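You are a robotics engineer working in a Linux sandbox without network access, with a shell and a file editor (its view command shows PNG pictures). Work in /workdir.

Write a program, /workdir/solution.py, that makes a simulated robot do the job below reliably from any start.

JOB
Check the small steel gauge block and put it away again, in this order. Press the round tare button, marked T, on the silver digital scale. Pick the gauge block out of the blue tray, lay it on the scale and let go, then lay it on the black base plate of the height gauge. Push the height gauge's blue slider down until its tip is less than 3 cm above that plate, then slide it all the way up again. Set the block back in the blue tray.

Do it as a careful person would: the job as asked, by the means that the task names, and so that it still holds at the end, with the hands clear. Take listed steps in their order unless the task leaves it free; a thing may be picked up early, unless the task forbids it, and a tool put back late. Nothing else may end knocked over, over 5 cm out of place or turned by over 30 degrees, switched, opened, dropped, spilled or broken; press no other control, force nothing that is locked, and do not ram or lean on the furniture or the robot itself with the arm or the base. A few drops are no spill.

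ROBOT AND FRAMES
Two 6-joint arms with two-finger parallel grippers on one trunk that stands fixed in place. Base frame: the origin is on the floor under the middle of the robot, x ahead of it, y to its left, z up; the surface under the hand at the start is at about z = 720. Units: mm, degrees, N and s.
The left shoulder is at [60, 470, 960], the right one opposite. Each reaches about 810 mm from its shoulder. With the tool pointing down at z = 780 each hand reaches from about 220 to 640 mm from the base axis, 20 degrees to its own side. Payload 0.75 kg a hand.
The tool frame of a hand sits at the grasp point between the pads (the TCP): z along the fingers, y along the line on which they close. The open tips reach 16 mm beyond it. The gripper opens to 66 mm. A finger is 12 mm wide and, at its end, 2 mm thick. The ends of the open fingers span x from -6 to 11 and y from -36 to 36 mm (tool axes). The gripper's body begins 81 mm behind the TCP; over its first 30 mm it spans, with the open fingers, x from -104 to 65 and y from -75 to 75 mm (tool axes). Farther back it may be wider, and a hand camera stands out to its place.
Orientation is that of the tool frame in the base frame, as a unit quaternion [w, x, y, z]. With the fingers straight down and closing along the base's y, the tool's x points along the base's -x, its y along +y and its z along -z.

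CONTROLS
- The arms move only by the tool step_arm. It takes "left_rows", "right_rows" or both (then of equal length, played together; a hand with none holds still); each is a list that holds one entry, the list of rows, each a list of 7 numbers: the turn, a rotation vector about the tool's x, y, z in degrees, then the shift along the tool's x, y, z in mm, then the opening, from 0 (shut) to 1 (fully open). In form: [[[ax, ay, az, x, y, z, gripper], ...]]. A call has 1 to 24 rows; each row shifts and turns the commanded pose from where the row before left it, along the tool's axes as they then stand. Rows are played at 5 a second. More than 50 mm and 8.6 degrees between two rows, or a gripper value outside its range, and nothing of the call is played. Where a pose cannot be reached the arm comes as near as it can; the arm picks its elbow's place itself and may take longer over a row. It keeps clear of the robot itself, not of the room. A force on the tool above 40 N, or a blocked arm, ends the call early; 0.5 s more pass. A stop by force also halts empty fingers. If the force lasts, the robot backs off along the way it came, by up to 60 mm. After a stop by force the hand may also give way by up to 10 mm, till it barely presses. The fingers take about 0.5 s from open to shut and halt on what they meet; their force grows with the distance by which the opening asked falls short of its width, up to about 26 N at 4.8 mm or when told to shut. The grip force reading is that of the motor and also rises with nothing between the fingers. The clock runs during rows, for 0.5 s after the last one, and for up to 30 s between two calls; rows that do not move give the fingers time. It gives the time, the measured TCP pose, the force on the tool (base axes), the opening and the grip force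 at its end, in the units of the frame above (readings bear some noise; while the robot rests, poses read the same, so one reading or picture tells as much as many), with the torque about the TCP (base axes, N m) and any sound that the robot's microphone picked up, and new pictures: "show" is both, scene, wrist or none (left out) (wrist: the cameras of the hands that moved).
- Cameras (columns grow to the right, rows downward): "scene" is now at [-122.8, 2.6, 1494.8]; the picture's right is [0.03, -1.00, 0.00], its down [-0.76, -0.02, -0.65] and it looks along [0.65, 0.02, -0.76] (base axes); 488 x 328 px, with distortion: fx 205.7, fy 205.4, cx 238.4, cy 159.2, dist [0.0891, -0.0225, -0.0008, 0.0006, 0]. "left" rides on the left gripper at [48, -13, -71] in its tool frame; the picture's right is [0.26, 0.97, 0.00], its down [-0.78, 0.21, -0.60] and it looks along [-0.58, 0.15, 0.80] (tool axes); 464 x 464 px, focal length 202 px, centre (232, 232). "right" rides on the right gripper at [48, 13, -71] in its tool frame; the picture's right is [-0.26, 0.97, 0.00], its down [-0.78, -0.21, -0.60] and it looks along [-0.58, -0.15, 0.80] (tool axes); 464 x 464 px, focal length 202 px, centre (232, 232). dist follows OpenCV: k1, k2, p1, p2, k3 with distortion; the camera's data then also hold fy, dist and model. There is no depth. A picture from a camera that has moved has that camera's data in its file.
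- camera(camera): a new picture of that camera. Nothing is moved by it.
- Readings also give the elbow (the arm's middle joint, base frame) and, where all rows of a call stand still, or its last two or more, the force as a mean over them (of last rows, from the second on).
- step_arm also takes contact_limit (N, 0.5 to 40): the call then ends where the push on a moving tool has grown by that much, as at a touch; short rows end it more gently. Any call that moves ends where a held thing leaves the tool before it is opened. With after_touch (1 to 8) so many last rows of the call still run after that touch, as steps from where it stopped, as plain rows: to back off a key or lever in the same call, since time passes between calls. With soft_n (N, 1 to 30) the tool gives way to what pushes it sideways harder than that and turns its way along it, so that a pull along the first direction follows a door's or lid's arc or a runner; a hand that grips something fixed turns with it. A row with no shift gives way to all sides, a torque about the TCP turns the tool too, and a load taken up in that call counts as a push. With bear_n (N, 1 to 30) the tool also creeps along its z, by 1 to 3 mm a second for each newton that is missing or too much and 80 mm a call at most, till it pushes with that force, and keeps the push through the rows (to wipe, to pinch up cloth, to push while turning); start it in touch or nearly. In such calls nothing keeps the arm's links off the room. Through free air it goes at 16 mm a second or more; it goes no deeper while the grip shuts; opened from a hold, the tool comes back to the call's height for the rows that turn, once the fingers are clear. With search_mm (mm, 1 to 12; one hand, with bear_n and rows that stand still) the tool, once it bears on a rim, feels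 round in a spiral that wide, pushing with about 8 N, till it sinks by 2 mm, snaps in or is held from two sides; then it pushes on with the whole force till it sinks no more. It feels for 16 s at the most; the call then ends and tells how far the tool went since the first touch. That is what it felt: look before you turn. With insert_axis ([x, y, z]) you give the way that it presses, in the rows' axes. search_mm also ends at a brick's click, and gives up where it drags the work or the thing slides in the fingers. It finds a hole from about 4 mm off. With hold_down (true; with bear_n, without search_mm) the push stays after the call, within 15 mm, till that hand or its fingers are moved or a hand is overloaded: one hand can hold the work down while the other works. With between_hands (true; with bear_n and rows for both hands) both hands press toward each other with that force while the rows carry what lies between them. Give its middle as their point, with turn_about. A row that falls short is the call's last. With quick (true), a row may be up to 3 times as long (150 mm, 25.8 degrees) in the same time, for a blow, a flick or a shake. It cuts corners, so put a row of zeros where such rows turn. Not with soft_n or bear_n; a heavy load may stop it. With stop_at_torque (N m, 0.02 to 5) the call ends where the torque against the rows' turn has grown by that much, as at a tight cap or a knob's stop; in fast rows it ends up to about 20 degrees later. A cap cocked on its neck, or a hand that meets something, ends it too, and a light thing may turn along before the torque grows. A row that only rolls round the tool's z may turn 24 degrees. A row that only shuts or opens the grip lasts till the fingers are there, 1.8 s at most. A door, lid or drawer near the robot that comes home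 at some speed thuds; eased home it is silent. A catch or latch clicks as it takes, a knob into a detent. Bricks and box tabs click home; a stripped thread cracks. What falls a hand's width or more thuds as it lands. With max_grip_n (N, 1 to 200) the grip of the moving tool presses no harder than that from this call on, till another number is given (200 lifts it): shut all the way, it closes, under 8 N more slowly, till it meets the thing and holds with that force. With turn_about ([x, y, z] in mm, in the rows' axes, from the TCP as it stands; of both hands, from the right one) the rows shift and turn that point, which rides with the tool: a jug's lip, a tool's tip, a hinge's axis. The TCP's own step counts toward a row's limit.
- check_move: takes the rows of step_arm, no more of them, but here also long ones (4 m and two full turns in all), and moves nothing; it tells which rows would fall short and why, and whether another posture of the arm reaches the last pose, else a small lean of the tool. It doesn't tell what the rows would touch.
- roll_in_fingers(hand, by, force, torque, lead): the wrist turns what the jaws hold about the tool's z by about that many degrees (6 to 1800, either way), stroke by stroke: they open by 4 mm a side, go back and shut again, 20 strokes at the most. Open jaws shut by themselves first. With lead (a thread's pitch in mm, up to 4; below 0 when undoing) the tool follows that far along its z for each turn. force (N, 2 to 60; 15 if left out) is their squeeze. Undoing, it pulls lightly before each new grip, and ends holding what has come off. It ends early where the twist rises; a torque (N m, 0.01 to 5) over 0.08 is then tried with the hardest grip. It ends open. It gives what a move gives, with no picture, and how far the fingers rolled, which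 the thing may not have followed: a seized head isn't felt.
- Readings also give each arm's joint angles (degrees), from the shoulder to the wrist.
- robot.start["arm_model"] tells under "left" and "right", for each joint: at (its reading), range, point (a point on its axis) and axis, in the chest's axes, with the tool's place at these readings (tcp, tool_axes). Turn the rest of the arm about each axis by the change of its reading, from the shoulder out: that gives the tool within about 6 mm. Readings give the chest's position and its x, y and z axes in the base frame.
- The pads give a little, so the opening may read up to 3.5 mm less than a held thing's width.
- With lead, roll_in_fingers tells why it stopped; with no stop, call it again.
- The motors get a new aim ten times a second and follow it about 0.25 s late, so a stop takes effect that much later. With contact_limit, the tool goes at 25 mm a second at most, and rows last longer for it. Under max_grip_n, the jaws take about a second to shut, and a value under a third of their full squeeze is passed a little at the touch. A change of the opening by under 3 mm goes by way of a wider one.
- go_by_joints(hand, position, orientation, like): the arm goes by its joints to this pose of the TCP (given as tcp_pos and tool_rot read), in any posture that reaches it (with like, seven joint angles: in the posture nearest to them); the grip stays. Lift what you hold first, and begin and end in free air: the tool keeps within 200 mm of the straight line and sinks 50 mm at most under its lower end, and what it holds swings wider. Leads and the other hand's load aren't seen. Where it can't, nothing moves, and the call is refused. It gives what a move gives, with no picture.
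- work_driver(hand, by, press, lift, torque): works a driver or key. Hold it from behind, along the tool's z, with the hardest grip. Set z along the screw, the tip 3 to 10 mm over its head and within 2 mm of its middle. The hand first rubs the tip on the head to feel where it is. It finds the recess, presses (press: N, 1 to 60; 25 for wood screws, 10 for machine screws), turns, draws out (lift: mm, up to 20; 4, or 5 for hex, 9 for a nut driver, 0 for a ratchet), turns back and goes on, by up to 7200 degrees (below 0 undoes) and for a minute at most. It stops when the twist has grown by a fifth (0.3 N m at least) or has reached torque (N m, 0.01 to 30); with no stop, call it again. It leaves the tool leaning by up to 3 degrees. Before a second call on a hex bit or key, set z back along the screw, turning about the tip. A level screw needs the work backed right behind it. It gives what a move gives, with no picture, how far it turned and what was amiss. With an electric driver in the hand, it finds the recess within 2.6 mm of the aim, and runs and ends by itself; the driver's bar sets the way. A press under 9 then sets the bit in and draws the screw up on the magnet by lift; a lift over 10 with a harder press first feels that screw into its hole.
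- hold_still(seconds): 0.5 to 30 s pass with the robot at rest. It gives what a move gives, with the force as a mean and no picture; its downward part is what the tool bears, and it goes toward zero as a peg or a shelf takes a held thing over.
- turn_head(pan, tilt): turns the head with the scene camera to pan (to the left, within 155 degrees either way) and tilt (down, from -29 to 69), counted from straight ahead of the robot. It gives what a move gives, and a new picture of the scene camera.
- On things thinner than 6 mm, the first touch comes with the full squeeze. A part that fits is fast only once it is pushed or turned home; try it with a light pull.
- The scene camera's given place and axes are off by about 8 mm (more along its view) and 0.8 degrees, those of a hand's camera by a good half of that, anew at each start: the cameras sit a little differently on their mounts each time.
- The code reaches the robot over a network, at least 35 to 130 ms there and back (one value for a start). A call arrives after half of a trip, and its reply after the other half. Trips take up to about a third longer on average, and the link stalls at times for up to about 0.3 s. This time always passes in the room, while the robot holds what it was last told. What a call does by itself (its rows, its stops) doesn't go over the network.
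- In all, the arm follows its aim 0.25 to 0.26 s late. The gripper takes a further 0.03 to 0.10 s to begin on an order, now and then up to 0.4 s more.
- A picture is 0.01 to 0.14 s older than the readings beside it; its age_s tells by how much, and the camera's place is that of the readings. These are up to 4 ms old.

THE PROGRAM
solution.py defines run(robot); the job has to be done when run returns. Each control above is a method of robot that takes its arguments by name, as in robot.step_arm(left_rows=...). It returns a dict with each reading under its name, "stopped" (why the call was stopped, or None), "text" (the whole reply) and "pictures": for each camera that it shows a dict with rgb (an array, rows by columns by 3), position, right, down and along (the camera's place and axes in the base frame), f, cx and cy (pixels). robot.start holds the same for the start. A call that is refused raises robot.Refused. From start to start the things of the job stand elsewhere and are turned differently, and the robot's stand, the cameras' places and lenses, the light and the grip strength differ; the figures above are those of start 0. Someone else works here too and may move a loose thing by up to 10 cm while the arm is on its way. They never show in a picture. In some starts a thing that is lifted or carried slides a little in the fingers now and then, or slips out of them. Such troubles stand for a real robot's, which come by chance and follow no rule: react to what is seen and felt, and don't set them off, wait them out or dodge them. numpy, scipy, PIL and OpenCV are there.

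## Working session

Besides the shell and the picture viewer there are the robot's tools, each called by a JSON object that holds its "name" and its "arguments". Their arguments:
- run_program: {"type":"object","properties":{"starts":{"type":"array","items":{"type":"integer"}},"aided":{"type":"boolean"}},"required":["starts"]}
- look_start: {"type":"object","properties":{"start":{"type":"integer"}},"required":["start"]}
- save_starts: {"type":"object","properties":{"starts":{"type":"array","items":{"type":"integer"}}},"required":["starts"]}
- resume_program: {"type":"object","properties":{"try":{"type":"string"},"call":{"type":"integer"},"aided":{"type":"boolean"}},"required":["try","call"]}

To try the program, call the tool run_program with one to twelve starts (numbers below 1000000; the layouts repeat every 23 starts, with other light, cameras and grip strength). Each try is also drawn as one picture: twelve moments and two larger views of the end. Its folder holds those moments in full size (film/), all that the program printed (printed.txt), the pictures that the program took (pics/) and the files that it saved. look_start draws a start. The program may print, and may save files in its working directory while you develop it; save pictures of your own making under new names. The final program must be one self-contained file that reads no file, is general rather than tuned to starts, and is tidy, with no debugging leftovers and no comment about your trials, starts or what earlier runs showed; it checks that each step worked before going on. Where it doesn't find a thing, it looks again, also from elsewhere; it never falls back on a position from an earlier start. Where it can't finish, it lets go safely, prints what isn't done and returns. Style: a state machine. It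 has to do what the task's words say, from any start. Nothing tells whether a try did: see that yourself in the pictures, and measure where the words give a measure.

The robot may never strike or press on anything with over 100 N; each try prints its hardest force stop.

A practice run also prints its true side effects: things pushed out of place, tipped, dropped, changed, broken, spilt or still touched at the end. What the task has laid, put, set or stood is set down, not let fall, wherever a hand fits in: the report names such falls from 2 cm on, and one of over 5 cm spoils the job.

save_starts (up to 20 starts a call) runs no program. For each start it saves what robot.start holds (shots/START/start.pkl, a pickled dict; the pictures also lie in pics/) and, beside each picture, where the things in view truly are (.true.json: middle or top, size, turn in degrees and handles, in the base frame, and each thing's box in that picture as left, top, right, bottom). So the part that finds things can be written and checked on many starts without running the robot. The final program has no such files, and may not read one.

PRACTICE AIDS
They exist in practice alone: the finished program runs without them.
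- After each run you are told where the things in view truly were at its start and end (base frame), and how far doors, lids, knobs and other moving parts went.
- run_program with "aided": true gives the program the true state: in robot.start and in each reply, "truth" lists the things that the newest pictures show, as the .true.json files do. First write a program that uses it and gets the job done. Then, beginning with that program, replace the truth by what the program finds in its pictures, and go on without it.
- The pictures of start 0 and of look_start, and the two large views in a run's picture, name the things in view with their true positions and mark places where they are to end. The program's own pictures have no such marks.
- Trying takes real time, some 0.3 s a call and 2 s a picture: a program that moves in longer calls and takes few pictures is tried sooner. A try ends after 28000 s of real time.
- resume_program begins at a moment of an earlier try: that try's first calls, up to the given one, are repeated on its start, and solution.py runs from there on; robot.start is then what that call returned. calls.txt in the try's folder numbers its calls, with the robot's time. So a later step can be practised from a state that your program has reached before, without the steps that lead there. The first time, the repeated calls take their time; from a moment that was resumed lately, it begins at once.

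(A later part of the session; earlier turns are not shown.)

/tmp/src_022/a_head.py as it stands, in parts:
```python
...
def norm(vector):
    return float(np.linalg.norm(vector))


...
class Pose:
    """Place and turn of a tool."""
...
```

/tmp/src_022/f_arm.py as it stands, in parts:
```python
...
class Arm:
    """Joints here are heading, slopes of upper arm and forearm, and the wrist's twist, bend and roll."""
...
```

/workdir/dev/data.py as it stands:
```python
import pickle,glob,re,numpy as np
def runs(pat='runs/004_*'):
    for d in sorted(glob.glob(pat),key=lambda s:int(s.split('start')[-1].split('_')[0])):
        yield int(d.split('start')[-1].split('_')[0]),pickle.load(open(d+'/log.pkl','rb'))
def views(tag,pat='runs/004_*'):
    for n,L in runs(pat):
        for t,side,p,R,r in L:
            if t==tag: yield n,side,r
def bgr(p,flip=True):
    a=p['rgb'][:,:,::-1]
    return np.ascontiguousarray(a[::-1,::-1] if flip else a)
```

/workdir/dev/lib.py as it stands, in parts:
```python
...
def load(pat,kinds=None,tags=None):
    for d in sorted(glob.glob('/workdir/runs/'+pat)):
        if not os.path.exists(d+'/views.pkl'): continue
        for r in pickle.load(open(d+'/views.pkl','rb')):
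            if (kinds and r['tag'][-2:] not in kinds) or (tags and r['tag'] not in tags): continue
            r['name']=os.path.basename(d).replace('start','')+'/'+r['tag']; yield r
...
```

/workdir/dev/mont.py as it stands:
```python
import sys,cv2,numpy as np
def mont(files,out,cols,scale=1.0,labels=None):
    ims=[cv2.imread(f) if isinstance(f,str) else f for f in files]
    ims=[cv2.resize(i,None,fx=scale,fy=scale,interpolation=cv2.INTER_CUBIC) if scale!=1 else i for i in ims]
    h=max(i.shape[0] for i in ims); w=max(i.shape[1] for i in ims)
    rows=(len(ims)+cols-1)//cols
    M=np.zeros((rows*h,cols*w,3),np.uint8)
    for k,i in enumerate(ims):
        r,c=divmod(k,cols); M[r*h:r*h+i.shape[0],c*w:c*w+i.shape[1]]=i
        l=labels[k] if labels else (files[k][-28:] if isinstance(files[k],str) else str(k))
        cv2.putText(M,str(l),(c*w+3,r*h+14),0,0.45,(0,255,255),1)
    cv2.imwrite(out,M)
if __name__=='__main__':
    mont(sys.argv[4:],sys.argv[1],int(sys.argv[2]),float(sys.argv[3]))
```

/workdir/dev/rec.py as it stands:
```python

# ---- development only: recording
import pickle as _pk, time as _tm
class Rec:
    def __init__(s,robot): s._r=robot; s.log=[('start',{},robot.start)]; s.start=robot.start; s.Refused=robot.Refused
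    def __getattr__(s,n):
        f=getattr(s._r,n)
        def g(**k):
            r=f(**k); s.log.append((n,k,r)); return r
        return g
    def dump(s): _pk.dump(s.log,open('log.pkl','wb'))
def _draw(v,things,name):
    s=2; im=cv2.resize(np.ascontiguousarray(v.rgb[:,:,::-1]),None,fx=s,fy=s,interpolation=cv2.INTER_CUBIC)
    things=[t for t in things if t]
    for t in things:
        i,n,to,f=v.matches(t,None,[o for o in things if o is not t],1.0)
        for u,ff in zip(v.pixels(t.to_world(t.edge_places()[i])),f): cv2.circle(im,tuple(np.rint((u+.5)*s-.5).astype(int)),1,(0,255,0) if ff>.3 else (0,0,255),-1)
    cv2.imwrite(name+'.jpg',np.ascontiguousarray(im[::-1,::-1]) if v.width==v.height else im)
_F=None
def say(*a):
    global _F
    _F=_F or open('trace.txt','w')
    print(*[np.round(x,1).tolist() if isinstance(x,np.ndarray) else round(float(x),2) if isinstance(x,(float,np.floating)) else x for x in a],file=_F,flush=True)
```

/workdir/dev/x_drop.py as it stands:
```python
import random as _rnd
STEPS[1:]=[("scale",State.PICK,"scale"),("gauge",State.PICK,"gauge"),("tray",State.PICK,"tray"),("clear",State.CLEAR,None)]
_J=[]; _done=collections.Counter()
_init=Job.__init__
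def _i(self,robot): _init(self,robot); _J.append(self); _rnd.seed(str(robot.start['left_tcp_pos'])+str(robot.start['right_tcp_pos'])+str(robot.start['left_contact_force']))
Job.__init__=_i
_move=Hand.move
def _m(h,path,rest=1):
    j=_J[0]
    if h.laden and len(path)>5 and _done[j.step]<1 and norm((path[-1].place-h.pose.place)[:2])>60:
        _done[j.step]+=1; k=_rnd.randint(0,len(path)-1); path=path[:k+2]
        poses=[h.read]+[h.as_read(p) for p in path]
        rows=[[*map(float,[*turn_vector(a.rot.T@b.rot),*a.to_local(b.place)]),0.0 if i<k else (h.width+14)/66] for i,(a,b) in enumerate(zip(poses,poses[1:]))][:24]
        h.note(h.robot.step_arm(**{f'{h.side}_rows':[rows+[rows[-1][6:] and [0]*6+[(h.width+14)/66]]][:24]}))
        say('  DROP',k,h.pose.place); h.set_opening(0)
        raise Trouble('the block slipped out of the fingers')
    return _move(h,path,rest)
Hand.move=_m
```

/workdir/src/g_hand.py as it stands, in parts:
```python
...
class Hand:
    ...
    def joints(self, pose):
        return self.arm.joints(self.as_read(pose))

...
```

```bash
cd /workdir; cat > dev/fr.py <<'E'
from lib import *
rows=[]
for d in sorted(glob.glob('runs/02[0-7]_*')):
    try: log=pickle.load(open(d+'/log.pkl','rb'))
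    except Exception: continue
    for i,(n,k,r) in enumerate(log):
        if n!='step_arm': continue
        s='left' if 'left_rows' in k else 'right'
        w,x,y,z=r[s+'_tool_rot']; p=Pose(r[s+'_tcp_pos'],Rotation.from_quat([x,y,z,w]).as_matrix())
        j=Arm(s).joints(p); rows.append((j[1]-j[2],norm(r[s+'_contact_force']),d[5:],i,r['stopped']))
b=np.array([r[0] for r in rows]);F=np.array([r[1] for r in rows])
for lo in range(10,70,5):
    m=(b>=lo)&(b<lo+5)
    if m.any(): print(lo,m.sum(),np.percentile(F[m],[50,90,99,100]).round(),len({r[2] for r,k in zip(rows,m) if k}))
for r in sorted(rows,key=lambda r:-r[1])[:16]: print(round(r[0]),round(r[1]),*r[2:])
print([r for r in rows if r[4] and 'force' in r[4]])
E
python dev/fr.py; grep -A18 '== lay 2' runs/027_start92/trace.txt | cut -c1-150; grep carry runs/027_start92/trace.txt
```

```text
20 23 [14. 32. 38. 39.] 4
25 56 [14. 33. 35. 35.] 8
30 202 [17. 31. 35. 35.] 19
35 323 [17. 30. 32. 33.] 31
40 679 [15. 27. 30. 34.] 47
45 694 [14. 25. 28. 32.] 49
50 695 [16. 24. 29. 39.] 50
55 849 [14. 23. 26. 29.] 49
60 811 [14. 22. 25. 27.] 54
65 338 [16. 22. 24. 24.] 42
53 39 020_start48 117 None
25 39 027_start92 42 None
53 35 020_start48 122 None
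53 35 020_start48 118 None
33 35 025_start0 48 None
31 35 022_start63 45 None
30 35 027_start87 40 None
29 35 020_start53 152 None
28 34 021_start53 157 None
40 34 021_start47 77 None
33 34 027_start86 47 None
25 34 021_start53 148 None
52 34 020_start48 116 None
33 34 025_start0 49 None
51 33 020_start48 115 None
30 33 027_start87 41 None
[(np.float64(52.50707876089696), 5.176871642217914, '020_start52', 143, 'stopped in row 2 (left hand): the force on the tool passed its limit at 40 N (the readings are from after the stop); the commanded pose is now the measured one'), (np.float64(28.12950511534588), 24.052234823400507, '021_start53', 160, 'stopped in row 4 (right hand): the force on the tool passed its limit at 40 N (the readings are from after the stop); the commanded pose is now the measured one')]
== lay 2 call 36
   #37 l 90.2 7 [478.0, 39.0, 901.8] miss [-2.2, -2.3, 19.6] F [-17.2, 16.5, -2.2] w 18.9 33.0 j 39.5
   #38 l 91.2 1 [479.7, 39.9, 881.2] miss [-0.5, -1.4, -1.0] F [-17.3, 15.1, 0.1] w 18.9 32.8 j 41.9
   #39 l 92.0 0 [479.9, 39.8, 881.3] miss  F [-16.3, 14.5, 0.5] w 18.9 32.6 j 42.0
  13sv OK scale 0.7 0.76 [519.2, -28.6, 720.0] 0.51 0.0 lv [0.9, -1.6, -0.2]  1.1s
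   #40 l 94.7 4 [519.9, -3.2, 810.9] miss [4.7, 2.2, -0.2] F [-23.1, 23.7, 0.5] w 18.9 33.3 j 64.3
   #41 l 95.7 1 [513.9, -4.2, 798.3] miss [-1.3, 1.2, -12.8] F [17.6, -18.0, -0.7] w 18.9 33.0 j 64.4
   #42 l 96.6 1 [512.7, -3.3, 798.2] miss [-2.5, 2.1, -12.9] F [26.3, -28.0, -5.9] w 18.9 32.7 j 63.9
   #43 l 97.6 1 [513.3, -3.8, 806.9] miss [-1.9, 1.6, -4.2] F [-1.9, 2.5, -8.5] w 18.9 32.7 j 63.2
   #44 l 98.4 0 [513.3, -3.9, 807.6] miss  F [-0.8, 1.6, -8.3] w 18.9 32.9 j 63.1
  14tr OK scale 0.66 0.44 [517.5, -28.3, 720.0] 0.26 0.0 lv [1.0, -1.4, -0.2]  0.4s
   #45 l 100.0 2 [520.3, -12.3, 806.9] miss [6.7, -7.2, 33.9] F [5.4, -5.8, 3.7] w 18.9 32.9 j 63.2
   #46 l 101.1 2 [513.8, -5.3, 772.1] miss [0.2, -0.2, -0.9] F [-8.5, 9.6, 3.5] w 18.9 33.5 j 65.4
   #47 l 102.2 1 [512.7, -4.3, 764.3] miss [-0.9, 0.8, -1.8] F [-1.8, 1.6, 3.4] w 18.9 32.7 j 66.1
   #48 l 103.2 1 [511.3, -5.9, 759.8] miss [-2.3, -0.8, -1.8] F [-23.3, 23.6, 3.9] w 18.9 33.4 j 66.6
   #49 l 104.1 1 [513.0, -6.2, 759.2] miss [-0.6, -1.1, 1.9] F [-21.3, 21.3, 6.1] w 18.9 33.3 j 66.9
   #50 l 105.1 1 [516.3, -7.0, 760.1] miss [2.7, -1.9, 3.4] F [4.4, -5.7, 4.1] w 18.9 32.9 j 66.9
  sink 5.3 miss [2.7, -1.9, 1.1]
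   #51 l 106.1 1 [515.6, -6.1, 759.4] miss [-0.7, 0.9, -9.0] F [10.6, -11.9, -0.5] w 18.9 32.9 j 66.9
  carry 1.82 left 20 2 44.0
  carry 1.11 left 30 2 44.0
  carry 1.68 left 25 2 44.0
```

```bash
cd /workdir; cat src/*.py dev/rec.py dev/dbg.py dev/x_drop.py > solution.py; python -c "exec(open('solution.py').read())"
```

```text
(no output)
```

{"name": "run_program", "arguments": {"starts": [64,71,72,74,76,77,79,81,82,83,86,91]}}

```text
start 64: the program ran to its end; ended at 362 s after 165 calls; force stops 0; side effects: none; picture: runs/028_start64/film.png
truly, at the start (base frame, mm): digital scale tare button middle [384.0, -141.0, 739.0], slid to -0.0 (shut 0.0, open 2.0); gauge block middle [350.0, 94.0, 728.0], turned -90.0 degrees; digital scale pan top [488.0, -86.0, 738.0], turned -90.0 degrees; height gauge plate top [518.0, 194.0, 760.0], turned -90.0 degrees; gauge slider middle [605.0, 191.0, 908.0], slid to 1.5 (shut 0.0, open 90.0); parts tray top [350.0, 94.0, 724.0], turned 0.0 degrees; height gauge middle [545.0, 194.0, 858.0], turned -90.0 degrees; parts tray middle [350.0, 94.0, 737.0], turned 0.0 degrees; digital scale middle [470.0, -86.0, 729.0], turned -90.0 degrees
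truly, at the end (base frame, mm): digital scale tare button middle [384.0, -141.0, 739.0], slid to -0.0 (shut 0.0, open 2.0); gauge block middle [331.0, 94.0, 728.0], turned 97.0 degrees; digital scale pan top [488.0, -86.0, 738.0], turned -90.0 degrees; height gauge plate top [518.0, 194.0, 760.0], turned -90.0 degrees; gauge slider middle [605.0, 191.0, 908.0], slid to 1.7 (shut 0.0, open 90.0); parts tray top [331.0, 89.0, 724.0], turned 7.0 degrees
truly, parts that move: digital scale tare button slides from 0 (shut) to 2 (open) mm: -0 at the start, -0 to -0 on the way, -0 at the end; gauge slider slides from 0 (shut) to 90 (open) mm: 1.5 at the start, 1.5 to 1.7 on the way, 1.7 at the end
Could not lay the block down: the block slipped out of the fingers.
Could not lay the block down: the block slipped out of the fingers.
Could not lay the block down: the block slipped out of the fingers.
The job is done.

start 71: the program ran to its end; ended at 1380 s after 267 calls; force stops 1, the hardest at 40 N; side effects: none; picture: runs/028_start71/film.png
truly, at the start (base frame, mm): digital scale tare button middle [450.0, -35.0, 739.0], slid to -0.0 (shut 0.0, open 2.0); gauge block middle [416.0, 200.0, 728.0], turned -90.0 degrees; digital scale pan top [554.0, 20.0, 738.0], turned -90.0 degrees; height gauge plate top [584.0, 300.0, 760.0], turned -90.0 degrees; gauge slider middle [671.0, 297.0, 908.0], slid to 1.5 (shut 0.0, open 90.0); parts tray top [416.0, 200.0, 724.0], turned 0.0 degrees; parts tray middle [416.0, 200.0, 737.0], turned 0.0 degrees; digital scale middle [536.0, 20.0, 729.0], turned -90.0 degrees; height gauge middle [611.0, 300.0, 858.0], turned -90.0 degrees
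truly, at the end (base frame, mm): digital scale tare button middle [450.0, -35.0, 739.0], slid to -0.0 (shut 0.0, open 2.0); gauge block middle [454.0, 121.0, 734.0], turned -37.0 degrees; digital scale pan top [554.0, 20.0, 738.0], turned -90.0 degrees; height gauge plate top [587.0, 303.0, 760.0], turned -91.0 degrees; gauge slider middle [674.0, 297.0, 900.0], slid to 9.7 (shut 0.0, open 90.0); parts tray top [416.0, 200.0, 724.0], turned 0.0 degrees
truly, parts that move: digital scale tare button slides from 0 (shut) to 2 (open) mm: -0 at the start, -0 to -0 on the way, -0 at the end; gauge slider slides from 0 (shut) to 90 (open) mm: 1.5 at the start, 1.5 to 9.7 on the way, 9.7 at the end
Could not lay the block down: the block slipped out of the fingers.
Could not drag the block to where it can be picked up: the block was not where it had been.
Could not pick up the block: the block did not show.
Could not pick up the block: the block did not show.
Could not pick up the block: the block did not show.
Could not pick up the block: the block did not show.
Could not pick up the block: the block did not show.
Could not pick up the block: the block did not show.
Could not pick up the block: the block did not show.
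Could not pick up the block: the left arm was stopped: stopped in row 15 (left hand): the force on the tool passed its limit at 40 N (the readings are from after the stop); the commanded pose is now the measured one.
Not done: scale; gauge; tray; clear.

start 72: the program ran to its end; ended at 370 s after 161 calls; force stops 0; side effects: none; picture: runs/028_start72/film.png
truly, at the start (base frame, mm): digital scale tare button middle [384.0, -40.0, 739.0], slid to -0.0 (shut 0.0, open 2.0); gauge block middle [350.0, 195.0, 728.0], turned -90.0 degrees; digital scale pan top [488.0, 15.0, 738.0], turned -90.0 degrees; height gauge plate top [518.0, 295.0, 760.0], turned -90.0 degrees; gauge slider middle [605.0, 292.0, 908.0], slid to 1.5 (shut 0.0, open 90.0); parts tray top [350.0, 195.0, 724.0], turned 0.0 degrees; digital scale middle [470.0, 15.0, 729.0], turned -90.0 degrees; parts tray middle [350.0, 195.0, 737.0], turned 0.0 degrees
truly, at the end (base frame, mm): digital scale tare button middle [384.0, -40.0, 739.0], slid to -0.0 (shut 0.0, open 2.0); gauge block middle [349.0, 206.0, 728.0], turned 88.0 degrees; digital scale pan top [488.0, 15.0, 738.0], turned -90.0 degrees; height gauge plate top [518.0, 295.0, 760.0], turned -90.0 degrees; gauge slider middle [605.0, 292.0, 908.0], slid to 1.7 (shut 0.0, open 90.0); parts tray top [349.0, 207.0, 724.0], turned -1.0 degrees
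truly, parts that move: digital scale tare button slides from 0 (shut) to 2 (open) mm: -0 at the start, -0 to -0 on the way, -0 at the end; gauge slider slides from 0 (shut) to 90 (open) mm: 1.5 at the start, 1.5 to 1.7 on the way, 1.7 at the end
Could not lay the block down: the block slipped out of the fingers.
Could not lay the block down: the block slipped out of the fingers.
Could not lay the block down: the block slipped out of the fingers.
The job is done.

start 74: the program ran to its end; ended at 308 s after 169 calls; force stops 0; side effects: none; picture: runs/028_start74/film.png
truly, at the start (base frame, mm): digital scale tare button middle [322.0, -371.0, 739.0], slid to -0.0 (shut 0.0, open 2.0); gauge block middle [464.0, -181.0, 728.0], turned -135.0 degrees; digital scale pan top [434.0, -406.0, 738.0], turned -135.0 degrees; height gauge plate top [653.0, -229.0, 760.0], turned -135.0 degrees; gauge slider middle [713.0, -293.0, 908.0], slid to 1.5 (shut 0.0, open 90.0); parts tray top [464.0, -181.0, 724.0], turned -45.0 degrees; digital scale middle [421.0, -393.0, 729.0], turned -135.0 degrees
truly, at the end (base frame, mm): digital scale tare button middle [322.0, -371.0, 739.0], slid to -0.0 (shut 0.0, open 2.0); gauge block middle [447.0, -180.0, 728.0], turned 40.0 degrees; digital scale pan top [434.0, -406.0, 738.0], turned -135.0 degrees; height gauge plate top [653.0, -229.0, 760.0], turned -135.0 degrees; gauge slider middle [713.0, -293.0, 907.0], slid to 1.8 (shut 0.0, open 90.0); parts tray top [452.0, -188.0, 724.0], turned -49.0 degrees; digital scale middle [421.0, -393.0, 729.0], turned -135.0 degrees; aluminium blank middle [474.0, -595.0, 732.0], turned -132.0 degrees
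truly, parts that move: digital scale tare button slides from 0 (shut) to 2 (open) mm: -0 at the start, -0 to -0 on the way, -0 at the end; gauge slider slides from 0 (shut) to 90 (open) mm: 1.5 at the start, 1.5 to 1.8 on the way, 1.8 at the end
Could not lay the block down: the block slipped out of the fingers.
Could not lay the block down: the block slipped out of the fingers.
Could not lay the block down: the block slipped out of the fingers.
The job is done.

start 76: the program ran to its end; ended at 439 s after 212 calls; force stops 0; side effects: none; picture: runs/028_start76/film.png
truly, at the start (base frame, mm): digital scale tare button middle [334.0, -187.0, 739.0], slid to -0.0 (shut 0.0, open 2.0); gauge block middle [300.0, 48.0, 728.0], turned -90.0 degrees; digital scale pan top [438.0, -132.0, 738.0], turned -90.0 degrees; height gauge plate top [468.0, 148.0, 760.0], turned -90.0 degrees; gauge slider middle [555.0, 145.0, 908.0], slid to 1.5 (shut 0.0, open 90.0); parts tray top [300.0, 48.0, 724.0], turned 0.0 degrees; parts tray middle [300.0, 48.0, 737.0], turned 0.0 degrees; digital scale middle [420.0, -132.0, 729.0], turned -90.0 degrees; height gauge middle [495.0, 148.0, 858.0], turned -90.0 degrees
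truly, at the end (base frame, mm): digital scale tare button middle [334.0, -187.0, 739.0], slid to -0.0 (shut 0.0, open 2.0); gauge block middle [304.0, 60.0, 728.0], turned -83.0 degrees; digital scale pan top [438.0, -132.0, 738.0], turned -90.0 degrees; height gauge plate top [468.0, 148.0, 760.0], turned -90.0 degrees; gauge slider middle [555.0, 145.0, 907.0], slid to 1.8 (shut 0.0, open 90.0); parts tray top [302.0, 58.0, 724.0], turned 7.0 degrees; wiping cloth middle [505.0, 480.0, 730.0], turned -87.0 degrees
truly, parts that move: digital scale tare button slides from 0 (shut) to 2 (open) mm: -0 at the start, -0 to -0 on the way, -0 at the end; gauge slider slides from 0 (shut) to 90 (open) mm: 1.5 at the start, 1.5 to 1.8 on the way, 1.8 at the end
Could not lay the block down: the block slipped out of the fingers.
Could not lay the block down: the block slipped out of the fingers.
Could not lay the block down: the block slipped out of the fingers.
The job is done.

start 77: the program ran to its end; ended at 414 s after 200 calls; force stops 1, the hardest at 40 N; side effects: none; picture: runs/028_start77/film.png
truly, at the start (base frame, mm): digital scale tare button middle [384.0, -156.0, 739.0], slid to -0.0 (shut 0.0, open 2.0); gauge block middle [350.0, 79.0, 728.0], turned -90.0 degrees; digital scale pan top [488.0, -101.0, 738.0], turned -90.0 degrees; height gauge plate top [518.0, 179.0, 760.0], turned -90.0 degrees; gauge slider middle [605.0, 176.0, 908.0], slid to 1.5 (shut 0.0, open 90.0); parts tray top [350.0, 79.0, 724.0], turned 0.0 degrees; parts tray middle [350.0, 79.0, 737.0], turned 0.0 degrees; height gauge middle [545.0, 179.0, 858.0], turned -90.0 degrees; digital scale middle [470.0, -101.0, 729.0], turned -90.0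 degrees
truly, at the end (base frame, mm): digital scale tare button middle [384.0, -156.0, 739.0], slid to -0.0 (shut 0.0, open 2.0); gauge block middle [348.0, 86.0, 728.0], turned 90.0 degrees; digital scale pan top [488.0, -101.0, 738.0], turned -90.0 degrees; height gauge plate top [518.0, 179.0, 760.0], turned -90.0 degrees; gauge slider middle [605.0, 176.0, 908.0], slid to 1.8 (shut 0.0, open 90.0); parts tray top [348.0, 87.0, 724.0], turned -1.0 degrees
truly, parts that move: digital scale tare button slides from 0 (shut) to 2 (open) mm: -0 at the start, -0 to -0 on the way, -0 at the end; gauge slider slides from 0 (shut) to 90 (open) mm: 1.5 at the start, 1.5 to 1.8 on the way, 1.8 at the end
Could not lay the block down: the block slipped out of the fingers.
Could not lay the block down: the block slipped out of the fingers.
Could not lay the block down: the block slipped out of the fingers.
Could not pick up the block: the block has moved.
The job is done.

start 79: the program ran to its end; ended at 309 s after 160 calls; force stops 0; side effects: none; picture: runs/028_start79/film.png
truly, at the start (base frame, mm): digital scale tare button middle [443.0, 170.0, 739.0], slid to -0.0 (shut 0.0, open 2.0); gauge block middle [253.0, 313.0, 728.0], turned -45.0 degrees; digital scale pan top [478.0, 283.0, 738.0], turned -45.0 degrees; height gauge plate top [301.0, 502.0, 760.0], turned -45.0 degrees; gauge slider middle [365.0, 561.0, 908.0], slid to 1.5 (shut 0.0, open 90.0); parts tray top [253.0, 313.0, 724.0], turned 45.0 degrees; height gauge middle [320.0, 521.0, 858.0], turned -45.0 degrees; digital scale middle [465.0, 270.0, 729.0], turned -45.0 degrees; parts tray middle [253.0, 313.0, 737.0], turned 45.0 degrees; chip brush middle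 [525.0, 500.0, 728.0], turned -39.0 degrees
truly, at the end (base frame, mm): gauge block middle [256.0, 312.0, 728.0], turned -45.0 degrees; digital scale pan top [478.0, 283.0, 738.0], turned -45.0 degrees; height gauge plate top [301.0, 502.0, 760.0], turned -45.0 degrees; gauge slider middle [365.0, 561.0, 908.0], slid to 1.6 (shut 0.0, open 90.0); parts tray top [254.0, 312.0, 724.0], turned 45.0 degrees; height gauge middle [320.0, 521.0, 858.0], turned -45.0 degrees; parts tray middle [254.0, 312.0, 737.0], turned 45.0 degrees; chip brush middle [525.0, 500.0, 728.0], turned -39.0 degrees
truly, parts that move: digital scale tare button slides from 0 (shut) to 2 (open) mm: -0 at the start, -0 to -0 on the way, -0 at the end; gauge slider slides from 0 (shut) to 90 (open) mm: 1.5 at the start, 1.5 to 1.6 on the way, 1.6 at the end
Could not lay the block down: the block slipped out of the fingers.
Could not lay the block down: the block slipped out of the fingers.
Could not lay the block down: the rows must be a list of 1 to 24 entries.
The job is done.

start 81: the program ran to its end; ended at 420 s after 214 calls; force stops 0; side effects: none; picture: runs/028_start81/film.png
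truly, at the start (base frame, mm): digital scale tare button middle [434.0, 65.0, 739.0], slid to -0.0 (shut 0.0, open 2.0); gauge block middle [400.0, 300.0, 728.0], turned -90.0 degrees; digital scale pan top [538.0, 120.0, 738.0], turned -90.0 degrees; height gauge plate top [568.0, 400.0, 760.0], turned -90.0 degrees; gauge slider middle [655.0, 397.0, 908.0], slid to 1.5 (shut 0.0, open 90.0); parts tray top [400.0, 300.0, 724.0], turned 0.0 degrees
truly, at the end (base frame, mm): gauge block middle [401.0, 312.0, 728.0], turned 96.0 degrees; digital scale pan top [538.0, 120.0, 738.0], turned -90.0 degrees; height gauge plate top [568.0, 400.0, 760.0], turned -90.0 degrees; gauge slider middle [655.0, 397.0, 908.0], slid to 1.7 (shut 0.0, open 90.0); parts tray top [394.0, 312.0, 724.0], turned 6.0 degrees; parts tray middle [394.0, 312.0, 737.0], turned 6.0 degrees
truly, parts that move: digital scale tare button slides from 0 (shut) to 2 (open) mm: -0 at the start, -0 to -0 on the way, -0 at the end; gauge slider slides from 0 (shut) to 90 (open) mm: 1.5 at the start, 1.5 to 1.7 on the way, 1.7 at the end
Could not lay the block down: the block slipped out of the fingers.
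Could not pick up the block: the block was not where it had been.
Could not lay the block down: the block slipped out of the fingers.
Could not lay the block down: the block slipped out of the fingers.
The job is done.

start 82: the program ran to its end; ended at 315 s after 165 calls; force stops 0; side effects: none; picture: runs/028_start82/film.png
truly, at the start (base frame, mm): digital scale tare button middle [384.0, 94.0, 739.0], slid to -0.0 (shut 0.0, open 2.0); gauge block middle [350.0, 329.0, 728.0], turned -90.0 degrees; digital scale pan top [488.0, 149.0, 738.0], turned -90.0 degrees; height gauge plate top [518.0, 429.0, 760.0], turned -90.0 degrees; gauge slider middle [605.0, 426.0, 908.0], slid to 1.5 (shut 0.0, open 90.0); parts tray top [350.0, 329.0, 724.0], turned 0.0 degrees
truly, at the end (base frame, mm): digital scale tare button middle [384.0, 94.0, 739.0], slid to -0.0 (shut 0.0, open 2.0); gauge block middle [348.0, 329.0, 728.0], turned 92.0 degrees; digital scale pan top [488.0, 149.0, 738.0], turned -90.0 degrees; height gauge plate top [518.0, 429.0, 760.0], turned -90.0 degrees; gauge slider middle [605.0, 426.0, 908.0], slid to 1.6 (shut 0.0, open 90.0); parts tray top [350.0, 329.0, 724.0], turned 0.0 degrees; parts tray middle [350.0, 329.0, 737.0], turned 0.0 degrees; height gauge middle [545.0, 429.0, 858.0], turned -90.0 degrees
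truly, parts that move: digital scale tare button slides from 0 (shut) to 2 (open) mm: -0 at the start, -0 to -0 on the way, -0 at the end; gauge slider slides from 0 (shut) to 90 (open) mm: 1.5 at the start, 1.5 to 1.6 on the way, 1.6 at the end
Could not lay the block down: the block slipped out of the fingers.
Could not lay the block down: the block slipped out of the fingers.
Could not lay the block down: the block slipped out of the fingers.
The job is done.

start 83: the program ran to its end; ended at 341 s after 174 calls; force stops 0; side effects: none; picture: runs/028_start83/film.png
truly, at the start (base frame, mm): digital scale tare button middle [245.0, -156.0, 739.0], slid to -0.0 (shut 0.0, open 2.0); gauge block middle [387.0, 34.0, 728.0], turned -135.0 degrees; digital scale pan top [358.0, -191.0, 738.0], turned -135.0 degrees; height gauge plate top [577.0, -14.0, 760.0], turned -135.0 degrees; gauge slider middle [636.0, -78.0, 908.0], slid to 1.5 (shut 0.0, open 90.0); parts tray top [387.0, 34.0, 724.0], turned -45.0 degrees; aluminium blank middle [398.0, -380.0, 732.0], turned -132.0 degrees; parts tray middle [387.0, 34.0, 737.0], turned -45.0 degrees; digital scale middle [345.0, -178.0, 729.0], turned -135.0 degrees; chip brush middle [575.0, -238.0, 728.0], turned -129.0 degrees; milled part middle [317.0, -546.0, 732.0], turned -139.0 degrees; sanding block middle [668.0, -371.0, 735.0], turned -127.0 degrees
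truly, at the end (base frame, mm): digital scale tare button middle [245.0, -156.0, 739.0], slid to -0.0 (shut 0.0, open 2.0); gauge block middle [382.0, 30.0, 728.0], turned -135.0 degrees; digital scale pan top [358.0, -191.0, 738.0], turned -135.0 degrees; height gauge plate top [577.0, -14.0, 760.0], turned -135.0 degrees; gauge slider middle [636.0, -78.0, 908.0], slid to 1.7 (shut 0.0, open 90.0); parts tray top [387.0, 34.0, 724.0], turned -45.0 degrees; milled part middle [317.0, -546.0, 732.0], turned -139.0 degrees; aluminium blank middle [398.0, -380.0, 732.0], turned -132.0 degrees
truly, parts that move: digital scale tare button slides from 0 (shut) to 2 (open) mm: -0 at the start, -0 to -0 on the way, -0 at the end; gauge slider slides from 0 (shut) to 90 (open) mm: 1.5 at the start, 1.5 to 1.7 on the way, 1.7 at the end
Could not lay the block down: the block slipped out of the fingers.
Could not lay the block down: the block slipped out of the fingers.
Could not lay the block down: the block slipped out of the fingers.
The job is done.

start 86: the program ran to its end; ended at 480 s after 235 calls; force stops 0; side effects: none; picture: runs/028_start86/film.png
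truly, at the start (base frame, mm): digital scale tare button middle [334.0, -166.0, 739.0], slid to -0.0 (shut 0.0, open 2.0); gauge block middle [300.0, 69.0, 728.0], turned -90.0 degrees; digital scale pan top [438.0, -111.0, 738.0], turned -90.0 degrees; height gauge plate top [468.0, 169.0, 760.0], turned -90.0 degrees; gauge slider middle [555.0, 166.0, 908.0], slid to 1.5 (shut 0.0, open 90.0); parts tray top [300.0, 69.0, 724.0], turned 0.0 degrees; parts tray middle [300.0, 69.0, 737.0], turned 0.0 degrees; digital scale middle [420.0, -111.0, 729.0], turned -90.0 degrees; height gauge middle [495.0, 169.0, 858.0], turned -90.0 degrees
truly, at the end (base frame, mm): digital scale tare button middle [334.0, -166.0, 739.0], slid to -0.0 (shut 0.0, open 2.0); gauge block middle [300.0, 73.0, 728.0], turned 92.0 degrees; digital scale pan top [438.0, -111.0, 738.0], turned -90.0 degrees; height gauge plate top [468.0, 169.0, 760.0], turned -90.0 degrees; gauge slider middle [555.0, 166.0, 908.0], slid to 1.7 (shut 0.0, open 90.0); parts tray top [301.0, 73.0, 724.0], turned 3.0 degrees; wiping cloth middle [505.0, 580.0, 730.0], turned -87.0 degrees
truly, parts that move: digital scale tare button slides from 0 (shut) to 2 (open) mm: -0 at the start, -0 to -0 on the way, -0 at the end; gauge slider slides from 0 (shut) to 90 (open) mm: 1.5 at the start, 1.5 to 1.7 on the way, 1.7 at the end
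Could not lay the block down: the block slipped out of the fingers.
Could not lay the block down: the block slipped out of the fingers.
Could not lay the block down: the block slipped out of the fingers.
The job is done.

start 91: the program ran to its end; ended at 434 s after 223 calls; force stops 0; side effects: none; picture: runs/028_start91/film.png
truly, at the start (base frame, mm): digital scale tare button middle [334.0, -85.0, 739.0], slid to -0.0 (shut 0.0, open 2.0); gauge block middle [300.0, 150.0, 728.0], turned -90.0 degrees; digital scale pan top [438.0, -30.0, 738.0], turned -90.0 degrees; height gauge plate top [468.0, 250.0, 760.0], turned -90.0 degrees; gauge slider middle [555.0, 247.0, 908.0], slid to 1.5 (shut 0.0, open 90.0); parts tray top [300.0, 150.0, 724.0], turned 0.0 degrees; height gauge middle [495.0, 250.0, 858.0], turned -90.0 degrees; digital scale middle [420.0, -30.0, 729.0], turned -90.0 degrees; parts tray middle [300.0, 150.0, 737.0], turned 0.0 degrees
truly, at the end (base frame, mm): digital scale tare button middle [334.0, -85.0, 739.0], slid to -0.0 (shut 0.0, open 2.0); gauge block middle [314.0, 147.0, 728.0], turned 94.0 degrees; digital scale pan top [438.0, -30.0, 738.0], turned -90.0 degrees; height gauge plate top [468.0, 250.0, 760.0], turned -90.0 degrees; gauge slider middle [555.0, 247.0, 908.0], slid to 1.7 (shut 0.0, open 90.0); parts tray top [315.0, 148.0, 724.0], turned 6.0 degrees
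truly, parts that move: digital scale tare button slides from 0 (shut) to 2 (open) mm: -0 at the start, -0 to -0 on the way, -0 at the end; gauge slider slides from 0 (shut) to 90 (open) mm: 1.5 at the start, 1.5 to 1.7 on the way, 1.7 at the end
Could not lay the block down: the block slipped out of the fingers.
Could not lay the block down: the block slipped out of the fingers.
Could not drag the block to where it can be picked up: the block has moved.
Could not pick up the block: the block slipped out of the fingers.
Could not lay the block down: the block slipped out of the fingers.
The job is done.
```

```bash
cd /workdir; python dev/sum.py 028 | cut -c1-700; grep -B12 -A6 'passed its limit' runs/028_start71/trace.txt | cut -c1-200 | head -40;  grep -B12 -A6 'passed its limit' runs/028_start77/trace.txt | cut -c1-200 | head -40
```

```text
028_start64 362s |find 02ov.42 |pick |seek s-2n |lay !!the block slipped out of the fingers!! |pick |seek s-1n |lay s+0 |check |pick s-1n |lay !!the block slipped out of the fingers!! |pick |seek 29fb.44 s-1n |lay s+6 |check |pick s+1n |lay !!the block slipped out of the fingers!! |pick |seek s+1n |lay 47tr.42 s+1 |check |clear
028_start71 1380s |find |pick |seek s-1n |lay !!the block slipped out of the fingers!! |pick |seek 13sb.26 |drag 15fbX !!the block was not where it had been!! |pick |seek 17sbX 20sbX 22sbX 23svX 24sbX 26sbL1.22 28sbX 30sb.19 32sbX 34sb.22 36sbX 38sbX !!the block did not show!! !!the block did not show!! |pick |seek 40sbX 43sbX 45sbX 47sbX 49sbL2.21 51sbX 53sbX 55sbX 57sbX !!the block did not show!! !!the block did not show!! |pick |seek 59sbX 62sbX 64sbX 66sbX 68sbX 70sbL2.21 72sbX 74sbX 76sbX !!the block did not show!! !!the block did not show!! |pick |seek 78sbX 81sbX 83sbX 84svX 85sbX F34 F34 87sbL2.18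 89sbX 91sbX 93sbX 95sb.16 97sbX !!the block did not show!! !!the block did not show!! |
028_start72 370s |find |pick |seek s+1n |lay !!the block slipped out of the fingers!! |pick |seek s+0n |lay s-1 |check |pick 21fb.37 s-1n |lay !!the block slipped out of the fingers!! |pick |seek s+0n |lay s+2 |check |pick s+1n |lay !!the block slipped out of the fingers!! |pick |seek s-0n |lay s-2 |check |clear
028_start74 308s |find |pick |seek s-1n |lay !!the block slipped out of the fingers!! |pick |seek s+1n |lay s+0 |check |pick s+0n |lay !!the block slipped out of the fingers!! |pick |seek s+1n |lay s+3 |check |pick s-1n |lay !!the block slipped out of the fingers!! |pick |seek s+1 |lay 45tr.44 s+3 |check |clear
028_start76 439s |find 03ov.44 |pick |seek s-2n |lay !!the block slipped out of the fingers!! |pick |seek |drag s+4 |pick s+1n |lay s-0 |check |pick s+0n |lay !!the block slipped out of the fingers!! |pick |seek s-1n |lay s+4 |check |pick s-3n |lay !!the block slipped out of the fingers!! |pick |seek |drag s+1 |pick s+0n |lay s+1 |check |clear
028_start77 414s |find |pick |seek s+1n |lay !!the block slipped out of the fingers!! |pick |seek s+0n |lay s-1 |check |pick s-0n |lay !!the block slipped out of the fingers!! |pick |seek |drag s-1 |pick s-2n |lay s+2 |check |pick s-2n |lay !!the block slipped out of the fingers!! |pick |seek !!the block has moved!! |pick 50svX s-0n |lay s-1 |check |clear
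028_start79 309s |find |pick |seek s-0n |lay !!the block slipped out of the fingers!! |pick |seek |drag s+1 |pick s-1n |lay s-0 |check |pick s-2n |lay !!the block slipped out of the fingers!! |pick |seek s-1n |lay s+4 |check |pick s-1n |lay |lay s-1 |check |clear
028_start81 420s |find |pick |seek s-0n |lay !!the block slipped out of the fingers!! |pick |seek |drag s+1 |pick s-0n |lay s-2 |check |pick 27fbX !!the block was not where it had been!! |pick |seek s+0n |lay !!the block slipped out of the fingers!! |pick |seek s-1n |lay s+4 |check |pick s+1n |lay !!the block slipped out of the fingers!! |pick |seek |drag s+1 |pick s-1n |lay 60tr.42 s+0 |check |clear
028_start82 314s |find |pick |seek s-0n |lay !!the block slipped out of the fingers!! |pick |seek s-1n |lay s-1 |check |pick s-2n |lay !!the block slipped out of the fingers!! |pick |seek s-1n |lay s+0 |check |pick s+0n |lay !!the block slipped out of the fingers!! |pick |seek s+0n |lay s+2 |check |clear
028_start83 341s |find |pick |seek s+0n |lay !!the block slipped out of the fingers!! |pick |seek s+0n |lay s+1 |check |pick s+1n |lay !!the block slipped out of the fingers!! |pick |seek s-2n |lay s+1 |check |pick s-0n |lay !!the block slipped out of the fingers!! |pick |seek s-1n |lay s+1 |check |clear
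028_start86 480s |find 03ov.42 |pick |seek s-2n |lay !!the block slipped out of the fingers!! |pick |seek 11sbX |drag s+2 |pick s-1n |lay s+1 |check |pick s-2n |lay !!the block slipped out of the fingers!! |pick |seek |drag s+1 |pick s-1n |lay s-0 |check |pick s-0n |lay !!the block slipped out of the fingers!! |pick |seek |drag s+1 |pick s-0n |lay s-1 |check |clear
028_start91 434s |find |pick |seek s-1n |lay !!the block slipped out of the fingers!! |pick |seek 11sbL1.73 13fbL1.74 14fbL1.63 15fbL1.58 s-2n |lay s+1 |check 19fbL1.66 |tip 21fbL1.63 22fbL1.67 s+1 |check |pick s-0n |lay !!the block slipped out of the fingers!! |pick |seek |drag 34svX !!the block has moved!! |pick s+0n !!the block slipped out of the fingers!! |pick |seek s-3n |lay s+2 |check |pick s-2n |lay !!the block slipped out of the fingers!! |pick |seek s-1n |lay s+1 |check |clear
  179sv OK scale 0.66 0.91 [539.2, 19.9, 720.0] -0.49 0.0 lv [-2.0, -0.3, -3.2]  2.1s
  180sb FAIL lv [-2.0, -0.3, -3.2] None 14.3s
   #259 r 1338.0 14 [326.4, -475.6, 1118.6] miss [-3.6, -5.6, -1.4] F [1.2, 0.9, -8.8] w 65.9 0.2 j -16.3
   #261 l 1346.6 35 [366.1, 231.7, 815.1] miss [10.3, -0.6, 10.9] F [3.7, -1.8, 4.2] w 65.6 0.0 j 15.2
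   #262 l 1347.7 1 [355.7, 232.5, 803.0] miss [-0.1, 0.2, -1.2] F [3.6, -0.4, 4.7] w 65.6 0.1 j 16.6
   #263 l 1348.5 0 [354.5, 232.3, 801.6] miss  F [4.3, 0.9, 5.7] w 65.6 0.1 j 16.8
  181sv OK tray 0.59 0.55 [415.6, 199.3, 720.0] -3.28 0.0 lv [-1.4, 0.9, 3.2]  2.1s
  182sb OK 0 0.21 0.35 [360.1, 135.1, 720.0] 120.63 0.0 lv [-1.4, 0.9, 3.2] None 12.6s
   #264 l 1366.7 11 [280.4, 94.0, 834.9] miss [-0.5, 4.7, -3.9] F [-2.2, 16.0, 2.8] w 65.6 0.0 j 36.5
   #265 l 1367.5 0 [280.4, 93.8, 834.9] miss  F [-1.5, 14.5, 2.8] w 65.6 0.0 j 36.6
  183sv OK tray 0.53 0.77 [429.7, 198.9, 720.0] -3.39 0.0 lv [-2.5, 0.0, 7.0]  2.2s
  184sb FAIL lv [-2.5, 0.0, 7.0] None 2.4s
   #266 l 1376.9 14 [598.9, 308.9, 901.4] miss [-11.7, -7.6, -8.1] F [-5.0, -0.1, 1.4] w 65.1 0.1 j 45.0 stopped in row 15 (left hand): the force on the tool passed its limit at 40 N (the readings are
!! the left arm was stopped: stopped in row 15 (left hand): the force on the tool passed its limit at 40 N (the readings are from after the stop); the commanded pose is now the measured one
!! the left arm was stopped: stopped in row 15 (left hand): the force on the tool passed its limit at 40 N (the readings are from after the stop); the commanded pose is now the measured one
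== recover 1 call 266
== recover 1 call 266
   #267 l 1379.7 10 [330.7, 469.1, 1117.3] miss [0.7, -0.9, -2.7] F [11.1, -1.1, 5.6] w 65.5 0.0 j -16.5
   #167 l 368.4 4 [396.0, 251.9, 802.8] miss [3.0, -2.2, 14.0] F [-1.5, -0.3, 5.1] w 43.9 0.0 j 23.8
   #168 l 369.4 1 [393.7, 254.6, 788.0] miss [0.7, 0.5, -0.8] F [0.8, -0.3, 5.7] w 43.9 0.0 j 25.9
   #169 l 370.2 0 [393.6, 254.7, 787.9] miss  F [0.1, 0.2, 5.8] w 43.9 0.1 j 25.9
  52fb OK 0 0.69 0.75 [389.8, 250.4, 720.0] 29.01 0.0 lv [-1.6, 0.4, 3.4] None 0.5s
   #170 l 372.0 2 [391.9, 253.6, 756.9] miss [-0.5, 1.7, 0.1] F [-2.8, 3.8, 6.7] w 43.9 0.1 j 30.5
   #171 l 372.7 0 [391.9, 253.5, 756.8] miss  F [-3.2, 2.3, 6.1] w 43.9 0.1 j 30.5
  53fb OK 0 0.68 0.58 [389.9, 249.8, 720.0] 28.85 0.0 lv [-1.7, 0.6, 2.9] None 1.3s
   #172 l 375.1 1 [391.1, 252.6, 749.1] miss [-1.4, 1.4, -1.2] F [-4.3, 5.1, 6.4] w 43.9 0.0 j 31.7
   #173 l 376.1 1 [392.0, 250.6, 745.4] miss [-0.5, -0.6, 0.5] F [-5.7, 5.4, 7.1] w 43.9 0.1 j 32.3
   #174 l 377.0 1 [391.3, 251.2, 742.0] miss [-1.2, -0.0, -0.9] F [-9.6, 5.9, 6.1] w 43.9 0.1 j 32.8
   #175 l 378.1 1 [391.8, 250.8, 740.3] miss [-0.7, -0.4, 0.8] F [-11.1, 6.8, 8.8] w 44.4 1.2 j 33.1
  sink None miss [-0.7, -0.4, -0.5]
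   #176 l 378.9 0 [391.0, 254.1, 739.9] miss  F [0.6, -1.0, 1.1] w 19.0 32.9 j 33.1 stopped in row 1 (left hand): the force on the tool passed its limit at 40 N (the readings are from after the stop);
   #177 l 380.7 5 [387.0, 256.7, 794.9] miss [-4.0, 2.6, -10.1] F [5.2, -4.5, -9.0] w 19.0 32.8 j 25.0
   #178 l 381.7 1 [389.6, 255.6, 804.6] miss [-1.4, 1.5, -0.4] F [3.9, -4.3, -8.7] w 19.0 33.1 j 23.6
== lay 3 call 178
   #179 l 384.2 8 [335.8, 83.3, 886.0] miss [4.4, -0.4, 12.5] F [-8.5, 15.9, -0.3] w 19.0 33.1 j 25.8
   #180 l 385.2 1 [330.7, 83.3, 874.7] miss [-0.7, -0.4, 1.2] F [-8.4, 14.7, -0.7] w 19.0 33.5 j 27.2
   #181 l 386.0 0 [330.7, 83.1, 874.7] miss  F [-7.4, 12.4, 0.2] w 19.0 32.8 j 27.2
```

```bash
cd /workdir && ls && wc -l src/*.py && cat dev/mk.sh && ls runs | tail -30
```

```text
dev
pics
runs
shots
solution.py
src
start0
v
   93 src/a_head.py
  167 src/b_models.py
  286 src/d_vision.py
   54 src/e_camera.py
   80 src/f_arm.py
  172 src/g_hand.py
  176 src/h_bench.py
  264 src/i_plan.py
  459 src/j_job.py
 1751 total
cd /workdir
if [ "$1" = final ]; then cat src/*.py > solution.py; else cat src/*.py dev/rec.py dev/dbg.py > solution.py; fi
python -c "exec(open('solution.py').read())"
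026_start76
026_start77
026_start78
026_start79
026_start80
026_start81
027_start82
027_start83
027_start84
027_start85
027_start86
027_start87
027_start88
027_start89
027_start90
027_start91
027_start92
027_start93
028_start64
028_start71
028_start72
028_start74
028_start76
028_start77
028_start79
028_start81
028_start82
028_start83
028_start86
028_start91
```

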